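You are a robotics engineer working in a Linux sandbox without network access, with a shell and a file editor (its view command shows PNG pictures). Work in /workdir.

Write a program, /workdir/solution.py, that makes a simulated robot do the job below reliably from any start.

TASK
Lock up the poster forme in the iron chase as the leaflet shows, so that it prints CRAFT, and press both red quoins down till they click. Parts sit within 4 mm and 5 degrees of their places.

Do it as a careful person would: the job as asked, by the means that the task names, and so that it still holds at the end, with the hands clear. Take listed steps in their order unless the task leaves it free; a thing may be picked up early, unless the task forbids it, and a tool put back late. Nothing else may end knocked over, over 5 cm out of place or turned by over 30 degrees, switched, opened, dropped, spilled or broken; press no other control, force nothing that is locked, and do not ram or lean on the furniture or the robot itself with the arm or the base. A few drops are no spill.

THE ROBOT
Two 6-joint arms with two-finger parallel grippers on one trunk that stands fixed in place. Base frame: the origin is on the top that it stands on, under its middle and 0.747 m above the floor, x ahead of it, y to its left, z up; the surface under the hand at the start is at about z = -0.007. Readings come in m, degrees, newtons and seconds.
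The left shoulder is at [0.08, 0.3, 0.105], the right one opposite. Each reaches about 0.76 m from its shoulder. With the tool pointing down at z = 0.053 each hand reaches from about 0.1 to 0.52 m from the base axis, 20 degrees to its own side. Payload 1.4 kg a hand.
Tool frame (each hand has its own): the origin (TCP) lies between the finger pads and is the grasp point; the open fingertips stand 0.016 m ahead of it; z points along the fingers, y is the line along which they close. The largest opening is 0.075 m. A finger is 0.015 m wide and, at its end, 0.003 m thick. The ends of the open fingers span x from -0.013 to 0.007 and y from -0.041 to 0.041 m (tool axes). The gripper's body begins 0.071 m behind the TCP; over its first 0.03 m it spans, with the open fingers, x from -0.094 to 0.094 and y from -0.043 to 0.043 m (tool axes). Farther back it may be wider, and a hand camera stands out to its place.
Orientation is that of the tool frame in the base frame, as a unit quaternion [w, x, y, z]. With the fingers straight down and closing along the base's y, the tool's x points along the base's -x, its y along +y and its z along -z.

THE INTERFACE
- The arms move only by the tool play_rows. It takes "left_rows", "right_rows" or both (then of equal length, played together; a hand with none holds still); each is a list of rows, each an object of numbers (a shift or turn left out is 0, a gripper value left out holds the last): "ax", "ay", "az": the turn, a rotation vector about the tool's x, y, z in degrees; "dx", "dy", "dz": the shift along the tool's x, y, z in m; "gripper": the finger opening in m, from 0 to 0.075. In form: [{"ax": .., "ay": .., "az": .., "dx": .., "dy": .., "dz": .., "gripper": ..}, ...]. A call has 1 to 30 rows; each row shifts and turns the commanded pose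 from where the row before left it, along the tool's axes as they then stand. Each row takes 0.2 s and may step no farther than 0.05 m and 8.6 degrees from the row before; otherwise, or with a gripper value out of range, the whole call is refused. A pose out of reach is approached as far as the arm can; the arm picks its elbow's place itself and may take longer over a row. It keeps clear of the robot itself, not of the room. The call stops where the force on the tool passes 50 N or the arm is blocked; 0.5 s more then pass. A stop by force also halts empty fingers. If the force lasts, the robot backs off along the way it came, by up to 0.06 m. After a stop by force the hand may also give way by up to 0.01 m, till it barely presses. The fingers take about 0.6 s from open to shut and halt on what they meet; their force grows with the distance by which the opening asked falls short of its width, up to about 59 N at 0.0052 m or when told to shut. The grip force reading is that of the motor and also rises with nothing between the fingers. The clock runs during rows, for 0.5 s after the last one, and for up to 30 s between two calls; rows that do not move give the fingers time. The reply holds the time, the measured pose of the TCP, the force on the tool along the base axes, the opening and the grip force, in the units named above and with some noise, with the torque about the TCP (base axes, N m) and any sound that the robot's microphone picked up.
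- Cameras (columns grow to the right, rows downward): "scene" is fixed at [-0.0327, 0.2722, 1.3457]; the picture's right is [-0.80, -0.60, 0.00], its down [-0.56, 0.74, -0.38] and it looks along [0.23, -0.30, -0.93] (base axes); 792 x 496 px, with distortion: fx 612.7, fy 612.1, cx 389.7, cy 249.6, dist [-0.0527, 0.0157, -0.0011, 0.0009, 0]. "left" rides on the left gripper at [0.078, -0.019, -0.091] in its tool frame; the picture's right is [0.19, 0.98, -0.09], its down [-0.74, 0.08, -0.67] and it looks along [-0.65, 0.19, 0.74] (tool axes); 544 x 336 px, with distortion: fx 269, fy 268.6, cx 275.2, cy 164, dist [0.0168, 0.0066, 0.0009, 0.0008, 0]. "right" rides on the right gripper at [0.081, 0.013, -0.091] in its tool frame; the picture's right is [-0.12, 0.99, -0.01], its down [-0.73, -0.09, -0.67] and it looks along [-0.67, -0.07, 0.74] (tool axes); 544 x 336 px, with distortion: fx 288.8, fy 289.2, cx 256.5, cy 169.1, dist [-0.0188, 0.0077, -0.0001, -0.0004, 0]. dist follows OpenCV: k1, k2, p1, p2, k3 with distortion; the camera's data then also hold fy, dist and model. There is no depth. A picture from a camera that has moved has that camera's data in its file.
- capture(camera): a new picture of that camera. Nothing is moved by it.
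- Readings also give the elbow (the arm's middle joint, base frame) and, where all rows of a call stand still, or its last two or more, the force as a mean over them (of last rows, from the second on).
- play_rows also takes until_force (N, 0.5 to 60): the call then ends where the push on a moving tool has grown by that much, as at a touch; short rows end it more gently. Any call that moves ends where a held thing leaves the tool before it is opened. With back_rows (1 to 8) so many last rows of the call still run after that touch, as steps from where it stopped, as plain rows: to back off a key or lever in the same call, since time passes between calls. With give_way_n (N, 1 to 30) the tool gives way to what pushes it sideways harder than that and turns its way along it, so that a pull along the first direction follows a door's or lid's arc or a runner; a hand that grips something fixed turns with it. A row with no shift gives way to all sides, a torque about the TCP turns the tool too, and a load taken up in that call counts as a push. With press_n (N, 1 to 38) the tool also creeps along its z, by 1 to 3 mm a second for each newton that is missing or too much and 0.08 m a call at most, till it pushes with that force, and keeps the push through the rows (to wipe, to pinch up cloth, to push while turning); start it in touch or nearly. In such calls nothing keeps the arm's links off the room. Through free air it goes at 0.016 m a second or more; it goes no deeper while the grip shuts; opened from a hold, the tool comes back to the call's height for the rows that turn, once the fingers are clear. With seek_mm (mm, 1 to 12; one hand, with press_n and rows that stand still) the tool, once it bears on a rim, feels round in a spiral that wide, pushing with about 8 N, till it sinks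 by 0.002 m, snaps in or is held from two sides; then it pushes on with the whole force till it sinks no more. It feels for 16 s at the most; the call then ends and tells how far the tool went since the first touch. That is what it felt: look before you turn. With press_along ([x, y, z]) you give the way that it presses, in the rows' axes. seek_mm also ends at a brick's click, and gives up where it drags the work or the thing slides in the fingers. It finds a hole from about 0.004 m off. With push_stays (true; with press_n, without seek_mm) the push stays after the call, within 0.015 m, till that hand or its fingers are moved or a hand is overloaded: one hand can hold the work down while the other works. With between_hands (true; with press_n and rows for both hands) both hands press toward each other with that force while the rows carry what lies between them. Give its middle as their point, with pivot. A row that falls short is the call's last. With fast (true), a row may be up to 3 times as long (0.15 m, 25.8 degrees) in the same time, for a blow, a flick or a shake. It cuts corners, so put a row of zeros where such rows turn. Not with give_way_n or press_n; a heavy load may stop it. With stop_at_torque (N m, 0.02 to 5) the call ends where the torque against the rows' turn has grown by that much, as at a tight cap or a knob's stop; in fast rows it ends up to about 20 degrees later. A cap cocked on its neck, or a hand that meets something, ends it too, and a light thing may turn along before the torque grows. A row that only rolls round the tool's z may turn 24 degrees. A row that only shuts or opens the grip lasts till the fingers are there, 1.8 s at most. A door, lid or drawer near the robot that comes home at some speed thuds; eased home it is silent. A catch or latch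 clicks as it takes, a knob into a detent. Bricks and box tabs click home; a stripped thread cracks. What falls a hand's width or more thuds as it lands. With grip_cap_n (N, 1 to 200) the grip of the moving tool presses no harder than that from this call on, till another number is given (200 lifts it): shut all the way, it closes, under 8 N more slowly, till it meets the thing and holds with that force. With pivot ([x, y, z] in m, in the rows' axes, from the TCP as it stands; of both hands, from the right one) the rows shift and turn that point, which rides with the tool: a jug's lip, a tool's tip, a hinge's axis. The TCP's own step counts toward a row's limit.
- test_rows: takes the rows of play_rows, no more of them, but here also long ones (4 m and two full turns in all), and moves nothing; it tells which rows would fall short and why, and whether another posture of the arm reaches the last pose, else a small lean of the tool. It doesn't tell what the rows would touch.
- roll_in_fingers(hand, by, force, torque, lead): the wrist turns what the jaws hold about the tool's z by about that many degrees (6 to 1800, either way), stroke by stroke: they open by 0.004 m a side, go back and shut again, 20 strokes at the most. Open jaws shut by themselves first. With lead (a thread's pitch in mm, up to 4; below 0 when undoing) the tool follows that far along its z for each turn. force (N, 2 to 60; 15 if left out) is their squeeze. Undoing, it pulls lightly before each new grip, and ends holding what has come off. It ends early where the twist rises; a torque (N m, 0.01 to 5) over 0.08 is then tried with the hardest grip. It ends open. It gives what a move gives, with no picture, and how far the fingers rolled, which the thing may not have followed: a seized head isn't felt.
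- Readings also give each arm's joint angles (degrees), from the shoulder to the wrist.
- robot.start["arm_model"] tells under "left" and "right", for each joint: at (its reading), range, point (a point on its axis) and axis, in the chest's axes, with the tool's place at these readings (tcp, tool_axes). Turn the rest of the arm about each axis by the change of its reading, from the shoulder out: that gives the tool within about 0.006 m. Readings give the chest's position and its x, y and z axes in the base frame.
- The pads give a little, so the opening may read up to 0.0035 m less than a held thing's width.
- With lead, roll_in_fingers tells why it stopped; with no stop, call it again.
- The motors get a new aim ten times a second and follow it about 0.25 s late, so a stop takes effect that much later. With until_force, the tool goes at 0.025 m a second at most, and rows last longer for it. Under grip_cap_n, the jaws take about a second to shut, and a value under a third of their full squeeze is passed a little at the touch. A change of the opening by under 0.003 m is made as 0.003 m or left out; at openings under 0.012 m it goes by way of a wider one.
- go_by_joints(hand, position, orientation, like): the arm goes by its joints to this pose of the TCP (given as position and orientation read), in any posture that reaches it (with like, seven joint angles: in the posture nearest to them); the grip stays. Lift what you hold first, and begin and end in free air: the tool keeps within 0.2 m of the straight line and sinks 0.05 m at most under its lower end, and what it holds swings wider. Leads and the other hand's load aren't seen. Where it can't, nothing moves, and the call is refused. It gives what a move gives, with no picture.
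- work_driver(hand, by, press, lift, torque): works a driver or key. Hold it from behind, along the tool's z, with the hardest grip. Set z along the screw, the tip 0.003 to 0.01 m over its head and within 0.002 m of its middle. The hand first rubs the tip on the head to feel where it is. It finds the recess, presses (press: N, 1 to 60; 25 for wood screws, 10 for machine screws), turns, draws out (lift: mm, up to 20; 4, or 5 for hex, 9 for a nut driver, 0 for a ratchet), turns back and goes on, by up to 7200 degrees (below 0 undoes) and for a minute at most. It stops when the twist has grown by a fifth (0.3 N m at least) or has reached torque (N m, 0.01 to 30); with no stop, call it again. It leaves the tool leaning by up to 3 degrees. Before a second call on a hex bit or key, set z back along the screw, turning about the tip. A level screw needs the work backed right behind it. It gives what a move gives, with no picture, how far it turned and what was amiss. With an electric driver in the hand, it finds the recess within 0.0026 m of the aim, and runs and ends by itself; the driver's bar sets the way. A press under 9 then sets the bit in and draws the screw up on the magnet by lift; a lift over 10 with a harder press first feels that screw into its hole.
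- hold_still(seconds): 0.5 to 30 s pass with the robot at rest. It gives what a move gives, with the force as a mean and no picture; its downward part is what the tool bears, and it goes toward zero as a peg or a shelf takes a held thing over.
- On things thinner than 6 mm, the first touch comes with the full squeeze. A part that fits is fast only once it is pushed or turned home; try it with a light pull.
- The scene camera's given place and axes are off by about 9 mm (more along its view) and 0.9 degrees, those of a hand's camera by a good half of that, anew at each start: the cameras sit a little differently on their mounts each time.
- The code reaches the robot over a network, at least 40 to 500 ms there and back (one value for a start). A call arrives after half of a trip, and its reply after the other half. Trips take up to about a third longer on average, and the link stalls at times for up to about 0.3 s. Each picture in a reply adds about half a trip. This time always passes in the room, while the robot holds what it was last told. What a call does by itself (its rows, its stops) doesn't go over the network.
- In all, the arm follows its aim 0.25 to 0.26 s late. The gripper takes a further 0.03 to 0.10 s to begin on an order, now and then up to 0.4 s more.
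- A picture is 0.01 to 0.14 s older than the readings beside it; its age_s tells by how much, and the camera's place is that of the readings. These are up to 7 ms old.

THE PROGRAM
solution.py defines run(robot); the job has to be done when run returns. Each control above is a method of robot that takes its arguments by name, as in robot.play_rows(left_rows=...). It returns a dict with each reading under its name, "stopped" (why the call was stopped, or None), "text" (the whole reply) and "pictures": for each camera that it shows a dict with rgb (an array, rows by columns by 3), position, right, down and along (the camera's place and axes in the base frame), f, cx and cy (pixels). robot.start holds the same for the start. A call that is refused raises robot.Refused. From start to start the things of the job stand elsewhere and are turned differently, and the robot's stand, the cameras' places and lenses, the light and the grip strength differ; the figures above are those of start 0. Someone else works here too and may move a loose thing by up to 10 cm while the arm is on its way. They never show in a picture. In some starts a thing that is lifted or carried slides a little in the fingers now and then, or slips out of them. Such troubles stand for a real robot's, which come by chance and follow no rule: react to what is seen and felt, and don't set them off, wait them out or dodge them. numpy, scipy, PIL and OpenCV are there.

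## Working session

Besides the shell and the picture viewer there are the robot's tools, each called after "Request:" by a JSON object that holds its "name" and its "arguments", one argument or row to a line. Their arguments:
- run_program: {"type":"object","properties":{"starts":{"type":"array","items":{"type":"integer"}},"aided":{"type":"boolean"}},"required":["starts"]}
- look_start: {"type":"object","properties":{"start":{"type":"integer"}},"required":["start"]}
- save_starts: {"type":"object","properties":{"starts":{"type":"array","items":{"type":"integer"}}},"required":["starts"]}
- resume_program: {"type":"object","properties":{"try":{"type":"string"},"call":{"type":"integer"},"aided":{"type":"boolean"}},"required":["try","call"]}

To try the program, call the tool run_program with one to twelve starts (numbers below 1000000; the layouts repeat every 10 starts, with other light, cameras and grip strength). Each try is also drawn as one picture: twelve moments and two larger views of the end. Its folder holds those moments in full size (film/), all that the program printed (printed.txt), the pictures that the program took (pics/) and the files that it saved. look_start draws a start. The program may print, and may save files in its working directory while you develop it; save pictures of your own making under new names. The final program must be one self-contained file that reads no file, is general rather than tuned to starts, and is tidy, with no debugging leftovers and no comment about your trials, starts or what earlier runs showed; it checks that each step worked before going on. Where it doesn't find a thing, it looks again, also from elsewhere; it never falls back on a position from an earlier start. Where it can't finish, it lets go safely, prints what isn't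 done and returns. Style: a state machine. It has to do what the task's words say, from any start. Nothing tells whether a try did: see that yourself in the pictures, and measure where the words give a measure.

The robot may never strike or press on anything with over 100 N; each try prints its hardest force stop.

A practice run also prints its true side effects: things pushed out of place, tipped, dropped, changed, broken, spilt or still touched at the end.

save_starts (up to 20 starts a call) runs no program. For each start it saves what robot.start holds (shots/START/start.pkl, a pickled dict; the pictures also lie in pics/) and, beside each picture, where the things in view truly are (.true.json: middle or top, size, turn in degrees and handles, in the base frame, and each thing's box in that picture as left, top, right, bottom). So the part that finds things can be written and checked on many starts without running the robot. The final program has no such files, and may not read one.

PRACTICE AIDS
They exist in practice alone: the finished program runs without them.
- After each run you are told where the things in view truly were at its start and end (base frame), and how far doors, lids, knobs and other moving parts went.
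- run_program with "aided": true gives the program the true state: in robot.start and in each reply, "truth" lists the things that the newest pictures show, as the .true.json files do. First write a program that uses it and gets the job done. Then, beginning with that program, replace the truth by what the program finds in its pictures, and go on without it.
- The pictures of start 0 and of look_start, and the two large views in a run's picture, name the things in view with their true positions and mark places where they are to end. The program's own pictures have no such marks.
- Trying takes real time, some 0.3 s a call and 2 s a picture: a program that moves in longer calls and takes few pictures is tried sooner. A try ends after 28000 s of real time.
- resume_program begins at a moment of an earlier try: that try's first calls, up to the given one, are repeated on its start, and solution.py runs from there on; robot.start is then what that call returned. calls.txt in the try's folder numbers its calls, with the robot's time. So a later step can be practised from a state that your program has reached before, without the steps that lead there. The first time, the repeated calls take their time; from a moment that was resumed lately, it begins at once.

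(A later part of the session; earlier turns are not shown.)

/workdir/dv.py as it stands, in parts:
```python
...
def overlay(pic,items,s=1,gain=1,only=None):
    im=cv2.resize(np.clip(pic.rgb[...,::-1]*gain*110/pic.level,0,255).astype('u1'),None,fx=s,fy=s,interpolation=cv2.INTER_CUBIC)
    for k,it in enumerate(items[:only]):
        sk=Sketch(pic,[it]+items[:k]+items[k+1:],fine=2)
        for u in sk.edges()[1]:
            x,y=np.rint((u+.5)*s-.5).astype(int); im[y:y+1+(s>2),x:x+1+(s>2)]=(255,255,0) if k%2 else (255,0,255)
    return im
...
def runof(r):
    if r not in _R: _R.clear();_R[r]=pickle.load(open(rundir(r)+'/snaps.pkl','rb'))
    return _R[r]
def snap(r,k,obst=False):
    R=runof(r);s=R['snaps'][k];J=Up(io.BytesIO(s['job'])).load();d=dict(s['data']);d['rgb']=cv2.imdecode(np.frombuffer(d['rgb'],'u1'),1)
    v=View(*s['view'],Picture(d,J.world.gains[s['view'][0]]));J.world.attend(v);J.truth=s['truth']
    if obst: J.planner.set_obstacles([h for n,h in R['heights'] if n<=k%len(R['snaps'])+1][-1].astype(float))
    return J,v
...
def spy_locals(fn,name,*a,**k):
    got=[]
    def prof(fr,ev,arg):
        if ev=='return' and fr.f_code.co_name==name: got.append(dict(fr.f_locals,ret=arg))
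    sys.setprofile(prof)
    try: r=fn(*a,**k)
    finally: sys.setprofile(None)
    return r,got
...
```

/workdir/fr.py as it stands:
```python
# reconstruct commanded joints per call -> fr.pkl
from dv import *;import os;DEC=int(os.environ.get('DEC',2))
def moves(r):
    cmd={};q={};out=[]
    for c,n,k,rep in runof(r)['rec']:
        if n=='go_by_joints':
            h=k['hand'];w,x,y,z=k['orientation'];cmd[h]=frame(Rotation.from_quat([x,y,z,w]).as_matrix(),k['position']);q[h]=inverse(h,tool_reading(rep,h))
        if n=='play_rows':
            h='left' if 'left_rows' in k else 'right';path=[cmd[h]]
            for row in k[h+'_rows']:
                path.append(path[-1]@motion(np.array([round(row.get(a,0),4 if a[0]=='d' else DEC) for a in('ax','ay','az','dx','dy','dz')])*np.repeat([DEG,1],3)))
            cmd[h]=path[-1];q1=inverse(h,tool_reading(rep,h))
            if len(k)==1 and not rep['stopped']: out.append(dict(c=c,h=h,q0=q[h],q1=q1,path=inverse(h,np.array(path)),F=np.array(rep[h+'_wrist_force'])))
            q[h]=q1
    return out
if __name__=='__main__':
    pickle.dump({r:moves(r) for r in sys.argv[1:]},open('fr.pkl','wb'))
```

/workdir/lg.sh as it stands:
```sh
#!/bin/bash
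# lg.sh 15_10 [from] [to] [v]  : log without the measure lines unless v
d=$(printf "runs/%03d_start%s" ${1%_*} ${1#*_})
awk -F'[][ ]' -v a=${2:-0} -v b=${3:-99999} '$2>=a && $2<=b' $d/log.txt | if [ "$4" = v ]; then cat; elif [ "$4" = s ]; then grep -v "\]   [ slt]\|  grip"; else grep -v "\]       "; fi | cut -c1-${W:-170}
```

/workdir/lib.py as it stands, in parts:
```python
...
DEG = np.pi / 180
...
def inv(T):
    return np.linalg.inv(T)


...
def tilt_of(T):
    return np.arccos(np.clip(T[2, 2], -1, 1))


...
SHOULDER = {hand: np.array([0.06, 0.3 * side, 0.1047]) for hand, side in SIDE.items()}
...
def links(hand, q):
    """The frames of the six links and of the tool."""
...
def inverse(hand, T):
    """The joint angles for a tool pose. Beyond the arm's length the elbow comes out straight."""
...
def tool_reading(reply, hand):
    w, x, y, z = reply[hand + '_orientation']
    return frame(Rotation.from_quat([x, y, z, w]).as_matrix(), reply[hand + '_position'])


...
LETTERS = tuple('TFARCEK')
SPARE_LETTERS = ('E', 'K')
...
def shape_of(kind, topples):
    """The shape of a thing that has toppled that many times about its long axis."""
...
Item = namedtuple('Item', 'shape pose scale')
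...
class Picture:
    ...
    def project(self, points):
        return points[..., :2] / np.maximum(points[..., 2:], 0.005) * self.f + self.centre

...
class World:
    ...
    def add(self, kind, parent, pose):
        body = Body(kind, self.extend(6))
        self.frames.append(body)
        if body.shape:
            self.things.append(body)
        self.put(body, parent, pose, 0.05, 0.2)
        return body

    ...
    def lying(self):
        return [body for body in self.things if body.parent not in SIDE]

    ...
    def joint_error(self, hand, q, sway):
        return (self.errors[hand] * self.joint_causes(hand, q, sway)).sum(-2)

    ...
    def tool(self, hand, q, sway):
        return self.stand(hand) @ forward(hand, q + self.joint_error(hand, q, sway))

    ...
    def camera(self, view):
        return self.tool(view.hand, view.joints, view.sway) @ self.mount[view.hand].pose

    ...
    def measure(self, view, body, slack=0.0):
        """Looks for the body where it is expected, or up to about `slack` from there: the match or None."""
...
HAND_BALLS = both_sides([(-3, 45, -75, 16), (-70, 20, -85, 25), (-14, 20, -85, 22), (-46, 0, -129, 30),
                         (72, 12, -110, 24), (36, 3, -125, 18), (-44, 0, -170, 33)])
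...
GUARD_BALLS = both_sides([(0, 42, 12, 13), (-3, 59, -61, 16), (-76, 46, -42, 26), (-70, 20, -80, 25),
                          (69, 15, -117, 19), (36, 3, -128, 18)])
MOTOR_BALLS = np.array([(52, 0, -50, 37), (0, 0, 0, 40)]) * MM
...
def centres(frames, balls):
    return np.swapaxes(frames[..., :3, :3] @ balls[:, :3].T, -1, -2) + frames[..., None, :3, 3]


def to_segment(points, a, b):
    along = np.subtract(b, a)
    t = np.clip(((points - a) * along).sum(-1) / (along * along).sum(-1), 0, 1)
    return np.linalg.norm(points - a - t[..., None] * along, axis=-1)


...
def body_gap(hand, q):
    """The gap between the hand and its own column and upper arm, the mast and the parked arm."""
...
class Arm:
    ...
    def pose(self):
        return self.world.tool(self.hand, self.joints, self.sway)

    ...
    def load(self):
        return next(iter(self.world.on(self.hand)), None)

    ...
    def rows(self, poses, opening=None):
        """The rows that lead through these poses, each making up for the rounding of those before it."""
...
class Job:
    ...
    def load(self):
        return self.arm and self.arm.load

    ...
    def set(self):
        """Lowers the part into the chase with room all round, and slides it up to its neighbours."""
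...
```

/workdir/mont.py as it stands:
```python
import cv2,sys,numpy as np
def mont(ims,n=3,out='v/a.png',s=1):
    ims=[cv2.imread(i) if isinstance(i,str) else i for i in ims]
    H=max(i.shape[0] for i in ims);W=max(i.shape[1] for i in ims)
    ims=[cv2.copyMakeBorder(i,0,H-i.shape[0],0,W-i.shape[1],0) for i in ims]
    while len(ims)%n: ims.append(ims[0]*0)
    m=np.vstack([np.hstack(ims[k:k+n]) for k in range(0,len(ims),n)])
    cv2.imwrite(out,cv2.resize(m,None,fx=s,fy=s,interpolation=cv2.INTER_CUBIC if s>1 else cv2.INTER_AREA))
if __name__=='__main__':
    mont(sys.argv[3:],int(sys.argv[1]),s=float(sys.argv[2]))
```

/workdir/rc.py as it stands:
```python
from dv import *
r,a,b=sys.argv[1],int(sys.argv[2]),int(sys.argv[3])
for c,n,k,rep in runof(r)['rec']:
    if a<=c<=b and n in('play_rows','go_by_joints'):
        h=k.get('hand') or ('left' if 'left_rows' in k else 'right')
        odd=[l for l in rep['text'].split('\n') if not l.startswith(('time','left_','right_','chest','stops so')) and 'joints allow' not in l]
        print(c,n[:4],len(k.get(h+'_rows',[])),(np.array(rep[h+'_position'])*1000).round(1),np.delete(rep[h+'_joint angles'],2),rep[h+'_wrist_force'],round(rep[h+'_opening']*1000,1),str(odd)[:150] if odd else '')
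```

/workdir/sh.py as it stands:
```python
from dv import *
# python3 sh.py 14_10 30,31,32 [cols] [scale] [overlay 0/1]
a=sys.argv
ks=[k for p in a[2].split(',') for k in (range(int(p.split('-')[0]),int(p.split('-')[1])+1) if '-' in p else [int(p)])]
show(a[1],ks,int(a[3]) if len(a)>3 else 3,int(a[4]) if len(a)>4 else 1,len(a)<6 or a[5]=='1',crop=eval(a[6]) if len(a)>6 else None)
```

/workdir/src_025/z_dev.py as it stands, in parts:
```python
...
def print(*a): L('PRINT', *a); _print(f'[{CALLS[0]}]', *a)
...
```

View /workdir/v/a.png

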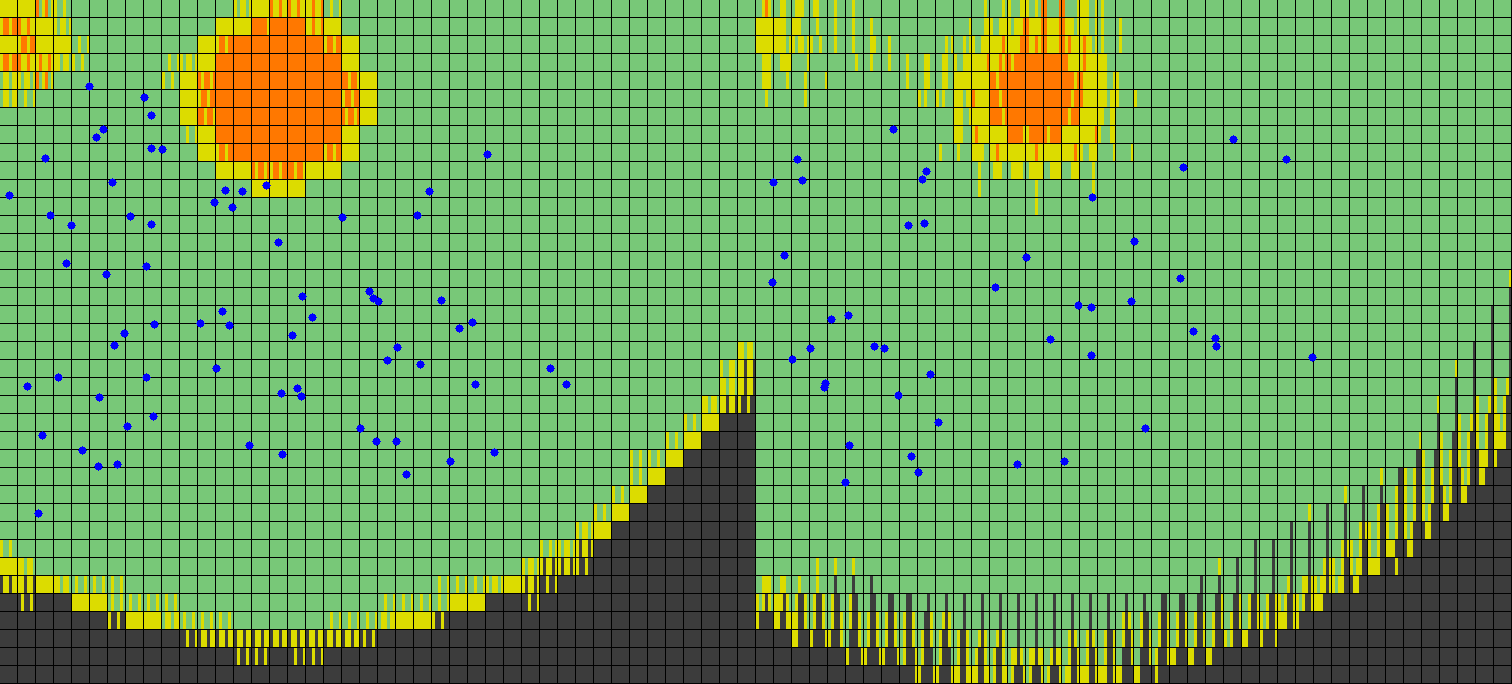

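```bash
cd /workdir && export OMP_NUM_THREADS=1 OPENBLAS_NUM_THREADS=1; cat > t19.py <<'E'
# replay find_fallen: t19.py RUN:call ...
from dv import *
ims=[]
for a in sys.argv[1:]:
    r,c=a.split(':');S=runof(r)['snaps'];k=[i for i,s in enumerate(S) if s['call']==int(c)][0]
    J,v=snap(r,k);W=J.world;kind,spot,vs=J.lost or snap(r,k-1)[0].lost
    n=len(vs)+(J.lost is None);views=[snap(r,i)[1] for i in range(k-n,k)]+[v]
    for b in W.lying():
        if b.kind not in SPARE_LETTERS: W.measure(v,b,.01)
    t0=time.time();f,got=spy_locals(find_fallen,'fit_fallen',W,views,kind,spot)
    got.sort(key=lambda g:-g['ret'].score);seen=set();print(a,kind,'snap',k,'found' if f else 'NONE','%.0fs'%(time.time()-t0))
    for g in got:
        F=g['ret']
        if F.topples in seen or F.score<-9: continue
        seen.add(F.topples);print('   ',F.topples,'%.2f'%F.score,(F.pose[:3,3]*1000).round(),'tilt %.0f float %.1f'%(tilt_of(F.pose)/DEG,g['float_above']*1000),['s%.2f m%.2f r%.2f n%d'%(m.support,m.misfit,m.residue,m.count) for _,m in F.matches])
    F=got[0]['ret']
    for w in views:
        it=Item(shape_of(kind,F.topples),inv(W.camera(w))@F.pose,W.scale);it=it._replace(pose=dict((id(a),m.pose) for a,m in F.matches).get(id(w),it.pose))
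        s=3 if kind in LETTERS else 1
        im=np.pad(overlay(w.picture,[it],s),((130,130),(130,130),(0,0)));x,y=np.clip(w.picture.project(it.pose[:3,3]),0,(540,330)).astype(int)*s;ims.append(im[y:y+260,x:x+260].copy())
mont(ims,6,'v/a.png')
E
python3 t19.py 25_40:104 25_40:380 25_42:381 25_45:511 25_46:386 25_40:542
```

```text
25_40:104 long strip snap 35 found 1s
    0 0.12 [ 269. -237.   -1.] tilt 28 float 24.5 ['s0.99 m0.01 r0.29 n50', 's0.96 m0.01 r0.26 n44']
25_40:380 R snap 84 found 4s
    0 0.27 [413. -59.  -0.] tilt 5 float 1.5 ['s0.98 m0.05 r0.32 n145', 's0.95 m0.05 r0.34 n158']
    3 -0.43 [341. -36.  -3.] tilt 8 float 25.3 ['s0.84 m0.03 r0.51 n65', 's0.77 m0.01 r0.43 n29']
    1 -0.55 [321. -15.  17.] tilt 5 float 9.5 ['s0.74 m0.34 r0.22 n11', 's0.43 m0.24 r0.73 n74']
    2 -0.60 [ 359. -105.   -0.] tilt 11 float 19.7 ['s0.86 m0.31 r0.48 n32', 's0.64 m0.34 r0.56 n71']
25_42:381 R snap 86 found 3s
    0 0.23 [114. 154.  -1.] tilt 2 float 0.8 ['s0.96 m0.04 r0.36 n159', 's0.93 m0.05 r0.31 n219']
    1 -1.26 [205. 125.  11.] tilt 24 float 9.9 ['s0.14 m0.41 r0.73 n33', 's0.17 m0.51 r0.48 n68']
25_45:511 R snap 99 found 3s
    0 0.02 [270. -84.   0.] tilt 6 float 1.7 ['s0.93 m0.05 r0.48 n80', 's0.98 m0.05 r0.42 n144']
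    3 -1.29 [250. -90. -14.] tilt 6 float 14.4 ['s0.40 m0.24 r0.94 n27', 's0.76 m0.50 r0.64 n25']
    1 -1.33 [254. -87.  -1.] tilt 1 float 0.7 ['s0.39 m0.26 r0.95 n18', 's0.32 m0.47 r0.70 n59']
    2 -1.47 [252. -97. -10.] tilt 9 float 10.6 ['s0.34 m0.23 r0.86 n22', 's0.32 m0.56 r0.73 n68']
25_46:386 C snap 87 found 4s
    0 0.26 [ 339. -162.   25.] tilt 1 float 2.2 ['s0.98 m0.03 r0.32 n149', 's0.97 m0.03 r0.34 n186']
    2 -1.10 [ 341. -163.   21.] tilt 7 float 6.5 ['s0.60 m0.32 r0.81 n103', 's0.55 m0.33 r0.74 n88']
    1 -1.19 [ 338. -158.   18.] tilt 6 float 8.7 ['s0.58 m0.24 r0.79 n61', 's0.54 m0.27 r0.79 n77']
    3 -1.28 [ 343. -163.   23.] tilt 4 float 4.5 ['s0.46 m0.36 r0.85 n93', 's0.46 m0.41 r0.81 n73']
25_40:542 long strip snap 116 found 1s
    0 0.30 [ 393. -318.   -1.] tilt 11 float 1.7 ['s0.95 m0.00 r0.41 n133', 's1.00 m0.03 r0.23 n172']
```

View /workdir/v/a.png

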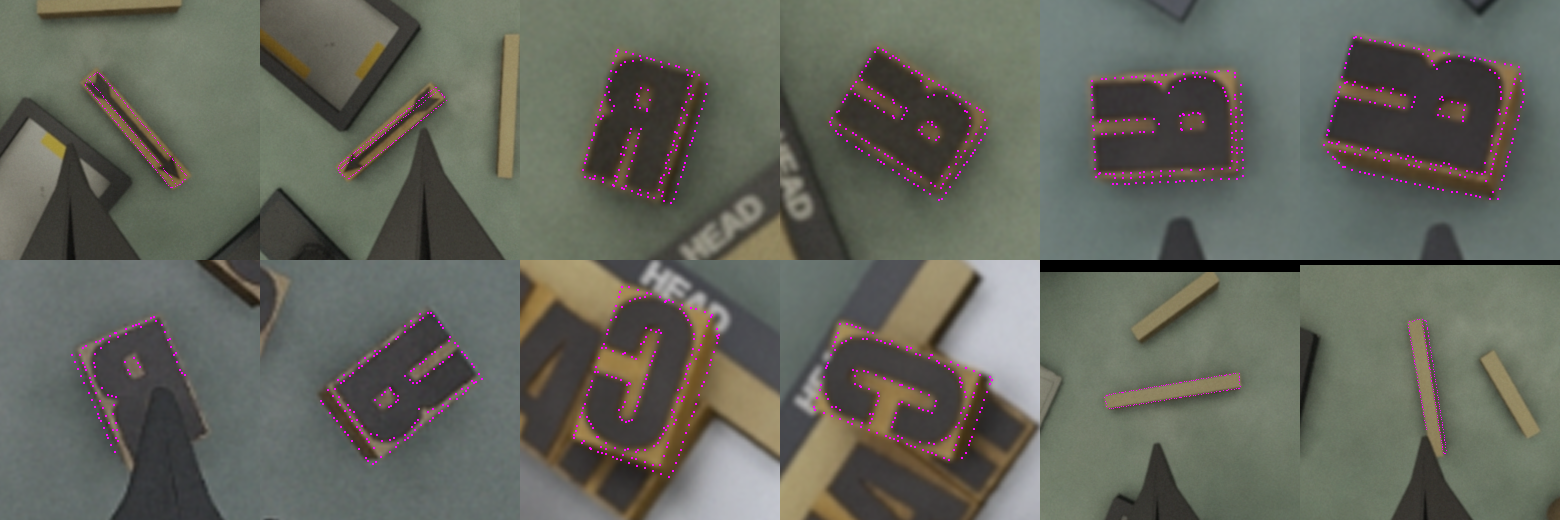

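```bash
cd /workdir && export OMP_NUM_THREADS=1 OPENBLAS_NUM_THREADS=1; ./lg.sh 25_40 218 250 | cut -c1-150; python3 rc.py 25_40 228 233; cat > t20.py <<'E'
from dv import *
def gaps(hand,q):
    _,g=spy_locals(body_gap,'body_gap',hand,q);g=g[0];G=np.array(g['gaps'])-np.r_[GUARD_BALLS[:,3],MOTOR_BALLS[:,3]]
    L=links(hand,q);c=centres(L[6],HAND_BALLS);col=to_segment(c,SHOULDER[hand]*(1,1,0),SHOULDER[hand]*(1,1,.8))-.045-HAND_BALLS[:,3]
    return [(int(i),int(j),round(G[i,j]*1000)) for i,j in zip(*np.unravel_index(np.argsort(G,axis=None)[:3],G.shape))],(col.argmin(),round(col.min()*1000))
for r,c in (('20_30',212),('20_30',218),('25_40',int(sys.argv[1]))):
    k=max(i for i,s in enumerate(runof(r)['snaps']) if s['call']<c);J,v=snap(r,k)
    rep=[x for x in runof(r)['rec'] if x[0]==c][0][3];q=inverse('left',tool_reading(rep,'left'));t=q+J.world.joint_error('left',q,0)
    print(r,c,np.degrees(q).round(),np.degrees(t).round(),'read',gaps('left',q),'true',gaps('left',t),rep['left_ft_torque'],rep['left_opening'])
    print('   base',(J.world.base['left'].pose[:3,3]*1000).round(),'guard',(centres(J.world.tool('left',q,0),GUARD_BALLS)*1000).round().astype(int).tolist())
E
python3 t20.py 230; python3 sh.py 20_30 50,51 2 1 0
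```

```text
[219 473s]   travel left (43.2 154.7 68.7) err (-0.1 -0.8 1.3)
[220 473s]   look #57 left (42.6 156.1 69.8) <105.3 -28.2 136.5 58.3 81.4 -49.6>
[227 486s]   slide n=7 miss 3.3/3.0 (-0.5 -3.1 -0.2) z (43.6) F [-1.1, -0.6, 0.9]
[228 486s]   look #58 left (43.1 151.1 43.5) <104.6 -26.8 141.9 50.6 81.5 -50.8>
[233 495s] PRINT PICK: the left hand is held up
[233 495s] RECOVER letter F cpu 81
[234 497s]   slide n=1 miss 1.0/inf (0.5 -0.7 -0.3) z (72.0) F [-1.0, -0.3, -0.4]
[237 507s]   travel left (193.8 388.6 257.1) err (2.0 0.7 -1.1)
[239 507s] PICK letter F cpu 82
[239 507s]   grasp right w 26.4 cost 7.0 tilt 32 at (39.7 153.0 0.0) 
[241 515s]   travel right (44.1 144.6 67.0) err (0.4 -0.2 1.2)
[242 515s]   look #59 right (43.4 144.3 68.4) <84.4 20.7 96.3 37.1 72.6 -25.2>
[243 518s]   slide n=1 miss 1.3/3.0 (0.2 0.2 1.2) z (42.0) F [0.7, 0.1, 0.7]
[244 518s]   look #60 right (45.0 142.8 43.3) <84.3 21.9 100.6 31.3 72.3 -25.8>
[246 522s]   slide n=2 miss 0.4/1.5 (-0.2 0.3 0.0) z (22.0) F [-0.1, -0.3, 0.7]
[247 523s]   grip (0.0 25.8)
[248 526s]   slide n=1 miss 4.7/inf (-0.6 0.1 -4.6) z (67.0) F [-0.6, 0.1, -1.3]
[248 526s] SET letter F cpu 82
[250 532s]   travel right (295.3 -31.5 71.0) err (-0.3 -0.2 -1.4)
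229 play 8 [ 18.2 113.7  31.2] [105.2 -24.9 145.1  43.9  81.3 -50.6] [0.8, -2.5, 3.2] 66.6 
230 go_b 0 [ 19.  111.4  31.7] [105.1 -24.8 145.   43.5  81.6 -50.7] [1.1, -1.7, -0.1] 66.6 
231 play 11 [ 18.4 113.6  31.7] [105.1 -25.3 145.3  43.7  81.3 -50.7] [-0.1, -3.6, 0.6] 66.6 
232 go_b 0 [ 19.  111.1  32.4] [104.8 -25.3 145.2  43.3  81.3 -50.9] [-0.3, 0.7, 0.0] 67.0 
233 go_b 0 [ 19.1 111.2  32.4] [104.8 -25.3 145.2  43.4  81.5 -51. ] [-0.4, 0.3, 0.8] 67.0 
20_30 212 [105. -26. 142.  50.  81. -51.] [104. -25. 142.  57.  83. -50.] read ([(7, 4, 8), (8, 4, 30), (5, 3, 32)], (np.int64(9), 66)) true ([(5, 3, 10), (7, 4, 28), (6, 9, 29)], (np.int64(1), 55)) [0.15, -0.01, 0.05] 0.0666
   base [ 84. 294. 107.] guard [[76, 106, 31], [40, 182, 30], [90, 94, 103], [39, 200, 103], [17, 73, 95], [-23, 156, 95], [16, 102, 132], [-1, 138, 132], [143, 168, 148], [130, 195, 148], [110, 165, 164], [107, 171, 164]]
20_30 218 [105. -25. 146.  43.  80. -50.] [105. -24. 146.  51.  82. -49.] read ([(7, 4, 4), (8, 4, 16), (8, 0, 25)], (np.int64(9), 63)) true ([(5, 3, 20), (8, 4, 20), (6, 9, 22)], (np.int64(9), 49)) [0.41, -0.04, 0.15] 0.0666
   base [ 84. 294. 107.] guard [[73, 101, 13], [36, 177, 12], [88, 91, 86], [37, 197, 84], [15, 70, 79], [-25, 153, 78], [15, 99, 115], [-3, 135, 115], [141, 167, 128], [128, 194, 127], [109, 164, 144], [106, 170, 144]]
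25_40 230 [105. -25. 145.  44.  82. -51.] [103. -25. 145.  51.  84. -49.] read ([(7, 4, 0), (8, 4, 18), (8, 0, 21)], (np.int64(9), 68)) true ([(8, 4, 18), (7, 4, 20), (5, 3, 20)], (np.int64(9), 53)) [0.03, -0.01, -0.02] 0.0666
   base [ 61. 300. 105.] guard [[58, 102, 16], [19, 177, 12], [73, 94, 89], [18, 199, 84], [0, 71, 82], [-42, 152, 78], [-2, 101, 117], [-20, 136, 116], [123, 172, 130], [109, 198, 129], [90, 169, 146], [87, 174, 146]]
```

View /workdir/v/a.png

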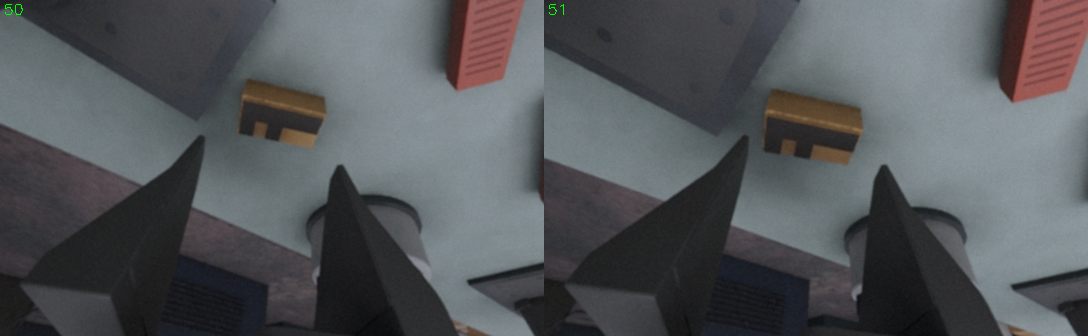

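```bash
cd /workdir && export OMP_NUM_THREADS=1 OPENBLAS_NUM_THREADS=1; R=$(ls -d runs/02[045]_* runs/01[89]_* | sed 's/runs\/0//; s/start//'); python3 fr.py $R; cat > t21.py <<'E'
from dv import *
D=pickle.load(open('fr.pkl','rb'));rows=[]
for r in D:
    W=snap(r,len(runof(r)['snaps'])-1)[0].world
    for m in D[r]:
        h,q=m['h'],m['q1'];t=q+W.joint_error(h,q,0)
        if body_gap(h,t)>.03: continue
        _,g=spy_locals(body_gap,'body_gap',h,t);G=np.array(g[0]['gaps'])-np.r_[GUARD_BALLS[:,3],MOTOR_BALLS[:,3]]
        tr=np.degrees(m['path'][-1]-q)
        rows.append((r,m['c'],h[0],np.abs(tr[3:]).max().round(1),np.degrees(t).round().astype(int).tolist(),' '.join(f'{i}/{j}:{G[i,j]*1000:.0f}' for i,j in zip(*np.unravel_index(np.argsort(G,axis=None)[:6],G.shape)) if G[i,j]<.036)))
last=None
for x in rows:
    key=(x[0],x[3]>1.2,tuple(np.array(x[4])//6))
    if key!=last and (x[3]>1.2 or int(x[5].split()[0].split(':')[1])<22): print(*x)
    last=key
E
python3 t21.py | head -70
```

```text
19_14 134 l 0.6 [12, -3, 128, 75, 93, 29] 5/8:16 5/0:23 5/2:31
19_14 136 l 0.6 [12, -1, 134, 68, 93, 29] 5/8:9 5/2:25 5/9:35
19_14 138 l 1.3 [13, 2, 136, 63, 93, 29] 5/8:6 5/2:26 6/8:31 5/9:33
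19_14 139 l 0.8 [13, 2, 136, 63, 93, 29] 5/8:6 5/2:27 6/8:30 5/9:33
19_14 140 l 0.5 [13, -4, 129, 74, 93, 29] 5/8:14 5/0:23 5/2:29
19_14 469 r 0.4 [52, -23, 138, 60, 75, -64] 5/2:15
19_14 482 r 0.4 [18, -15, 134, 76, 77, -99] 5/2:8 5/4:13 6/4:21 5/0:27 6/2:29
19_14 484 r 0.6 [18, -13, 138, 70, 77, -100] 5/2:5 5/4:10 6/4:16 6/2:24 4/0:36
19_14 486 r 0.7 [18, -11, 142, 65, 76, -99] 5/2:9 5/4:14 6/4:20 6/2:27 5/6:35 4/0:36
19_14 489 r 0.4 [18, -15, 134, 76, 76, -100] 5/2:9 5/4:14 6/4:22 5/0:29 6/2:30
19_14 594 l 2.8 [49, -7, 135, 46, 87, -18] 5/9:24
19_15 449 r 0.5 [65, -8, 129, 67, 92, -18] 5/8:13 5/9:34
19_15 451 r 0.5 [65, -6, 133, 60, 91, -18] 5/8:7 5/9:29
19_15 453 r 0.4 [65, -4, 136, 55, 91, -18] 5/8:4 5/9:26 6/8:29
19_15 455 r 0.6 [64, -8, 129, 66, 91, -18] 5/8:12 5/9:33
19_16 173 r 0.4 [29, 1, 124, 70, 93, -11] 5/8:18 5/9:32
19_16 175 r 0.5 [30, 4, 129, 64, 93, -12] 5/8:13 5/9:28
19_16 177 r 0.5 [30, 6, 131, 59, 93, -11] 5/8:11 5/9:26
19_16 178 r 0.3 [30, 6, 132, 59, 93, -11] 5/8:10 5/9:24
19_16 179 r 0.6 [30, 1, 126, 70, 93, -11] 5/8:15 5/9:30
19_16 272 r 0.4 [83, 40, 65, 75, 89, 4] 1/4:12 0/4:17 1/12:18 1/6:23
19_16 274 r 0.6 [83, 41, 70, 69, 89, 4] 1/12:12 0/4:13 1/4:17 1/6:25 0/6:30
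19_16 276 r 0.7 [83, 42, 73, 65, 89, 4] 1/12:9 0/4:10 1/4:24 1/6:28 0/6:29
19_16 279 r 0.5 [82, 40, 66, 74, 89, 4] 1/4:15 0/4:18 1/12:22 1/6:27
19_16 508 r 0.2 [74, -2, 129, 61, 89, 0] 5/9:18 5/8:18 8/4:33
19_16 510 r 0.6 [74, 0, 132, 56, 89, 0] 5/9:15 5/8:15 8/4:28
19_17 222 l 0.8 [3, 6, 128, 77, 78, 20] 5/8:11 5/0:17 5/2:23 4/0:30 5/9:36
19_17 224 l 0.5 [3, 10, 132, 70, 78, 20] 5/8:8 5/2:24 4/0:27 5/9:34 5/0:35
19_17 226 l 0.6 [4, 13, 134, 65, 78, 20] 5/8:7 4/0:26 5/2:29 5/9:32
19_17 228 l 0.9 [4, 7, 129, 76, 78, 20] 5/8:11 5/0:17 5/2:22 4/0:28
19_17 259 l 0.8 [-24, -18, 130, 72, 78, -81] 5/3:20
19_17 260 l 0.7 [-31, -25, 137, 72, 76, -103] 5/3:6 5/5:8 6/5:14 6/3:25
19_17 262 l 0.7 [-30, -23, 143, 66, 75, -103] 5/3:6 5/5:8 6/5:11 6/3:23 5/7:28 4/5:34
19_17 264 l 0.7 [-31, -22, 147, 60, 75, -103] 5/3:13 5/5:13 6/5:15 5/7:24 6/3:27 4/5:32
19_17 266 l 0.6 [-30, -25, 138, 72, 75, -102] 5/3:3 5/5:6 6/5:11 6/3:22 5/7:34
19_18 313 l 0.4 [-19, 6, 121, 78, 90, 2] 5/8:18 5/9:20
19_18 315 l 0.7 [-19, 8, 125, 72, 89, 2] 5/8:14 5/9:17
19_18 317 l 0.3 [-19, 10, 128, 67, 89, 2] 5/8:13 5/9:16
19_18 319 l 0.8 [-19, 5, 121, 77, 89, 2] 5/8:18 5/9:21
20_14 132 l 0.7 [2, 0, 128, 75, 83, 16] 5/8:5 5/9:26 5/0:27 5/2:35
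20_14 134 l 0.5 [2, 3, 133, 68, 83, 16] 5/8:-1 5/9:22 5/2:33 5/10:36
20_14 136 l 0.4 [2, 6, 135, 63, 83, 16] 5/8:-4 5/9:19 5/10:33 6/8:33
20_14 139 l 0.5 [3, 0, 129, 75, 83, 16] 5/8:3 5/9:25 5/0:25 5/2:33
20_14 439 r 0.5 [53, -24, 138, 60, 75, -64] 5/2:15
20_14 441 r 0.7 [54, -23, 143, 54, 75, -64] 5/2:16 6/2:35
20_14 445 r 0.6 [54, -25, 139, 59, 75, -63] 5/2:12 6/2:34
20_19 133 l 0.7 [27, -20, 133, 67, 89, -50] 5/3:14
20_19 135 l 0.6 [28, -19, 137, 63, 90, -50] 5/3:7 6/3:31
20_19 137 l 0.2 [28, -19, 138, 62, 90, -49] 5/3:8 6/3:31
20_19 140 l 0.4 [27, -17, 142, 56, 90, -50] 5/3:11 6/3:33
20_19 143 l 1.3 [26, -16, 142, 56, 90, -51] 5/3:11 6/3:33
20_19 144 l 1.2 [27, -17, 142, 56, 91, -51] 5/3:12 6/3:34
20_19 146 l 0.4 [26, -19, 133, 68, 91, -52] 5/3:11
20_19 150 l 0.7 [43, -10, 134, 70, 98, -34] 5/3:6 5/9:23 5/1:28 6/3:30 4/1:35
20_19 153 l 0.6 [43, -7, 139, 62, 98, -34] 5/3:7 5/9:15 6/3:29 6/9:31 4/1:33
20_19 154 l 0.5 [40, -6, 138, 61, 99, -37] 5/3:13 5/9:25
20_19 155 l 0.6 [41, -7, 138, 62, 99, -36] 5/3:12 5/9:23 6/3:35
20_19 156 l 0.3 [41, -11, 130, 74, 99, -36] 5/3:13 5/1:21 5/9:33
20_19 184 l 1.6 [32, -13, 139, 55, 90, -45] 5/3:29
20_19 190 l 0.4 [44, -13, 134, 66, 94, -33] 5/3:18 5/9:21
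20_19 192 l 0.3 [45, -12, 136, 64, 94, -33] 5/9:17 5/3:18
20_19 193 l 0.4 [44, -11, 139, 59, 94, -33] 5/9:14 5/3:19 6/9:26
20_19 236 l 0.4 [56, -11, 133, 63, 102, -21] 5/9:13
20_19 239 l 0.3 [55, -8, 138, 55, 102, -21] 5/9:7 6/9:28 5/8:33
20_19 242 l 0.7 [52, -6, 137, 54, 102, -24] 5/9:17 6/9:35
20_19 243 l 0.9 [51, -7, 137, 54, 102, -25] 5/9:18
20_19 246 l 0.5 [53, -8, 136, 55, 101, -24] 5/9:16 6/9:35
20_19 278 l 0.3 [56, -9, 137, 49, 99, -21] 5/9:18
20_19 287 l 0.4 [-37, -12, 133, 72, 101, -38] 5/3:5 5/1:23 6/3:30 5/9:33 6/1:36
20_19 289 l 0.4 [-37, -10, 138, 65, 101, -38] 5/3:2 6/3:27 5/9:27Traceback (most recent call last):
  File "/workdir/t21.py", line 14, in <module>
    if key!=last and (x[3]>1.2 or int(x[5].split()[0].split(':')[1])<22): print(*x)
                                                                          ~~~~~^^^^
BrokenPipeError: [Errno 32] Broken pipe
```

```bash
cd /workdir && ls && wc -l src/* && cat build.sh
```

```text
an.py
build.sh
ch0.py
cov.py
dv.py
e1.py
e2.py
ed.py
em.py
em2.py
em3.py
fg.py
fr.pkl
fr.py
fr2.py
fr3.py
fr4.py
fr5.py
inj.py
k0.py
lg.sh
lib.py
lt.py
mkres.sh
mont.py
ms.py
o1.txt
o2.txt
pics
rc.py
runs
sh.py
shots
solution.py
src
src_017
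src_019
src_020
src_024
src_025
st.py
start0
sv.py
t1.py
t10.py
t11.py
t12.py
t13.py
t14.py
t15.py
t16.py
t17.py
t18.py
t19.py
t2.py
t20.py
t21.py
t3.py
t4.py
t5.py
t6.py
t7.py
t8.py
t9.py
v
x1.py
   166 src/a_geo.py
   148 src/b_shapes.py
   316 src/c_vision.py
   551 src/d_world.py
    22 src/dev.py
   229 src/e_plan.py
   189 src/f_arm.py
   476 src/g_job.py
    88 src/kin.py
   102 src/z_dev.py
  2287 total
#!/bin/bash
# ./build.sh -> lib.py + solution.py with dev wrapper;  ./build.sh final -> clean solution.py
cd /workdir; cat src/[a-h]_*.py > lib.py
if [ "$1" = final ]; then cp lib.py solution.py; else cat lib.py src/z_dev.py > solution.py; fi
```

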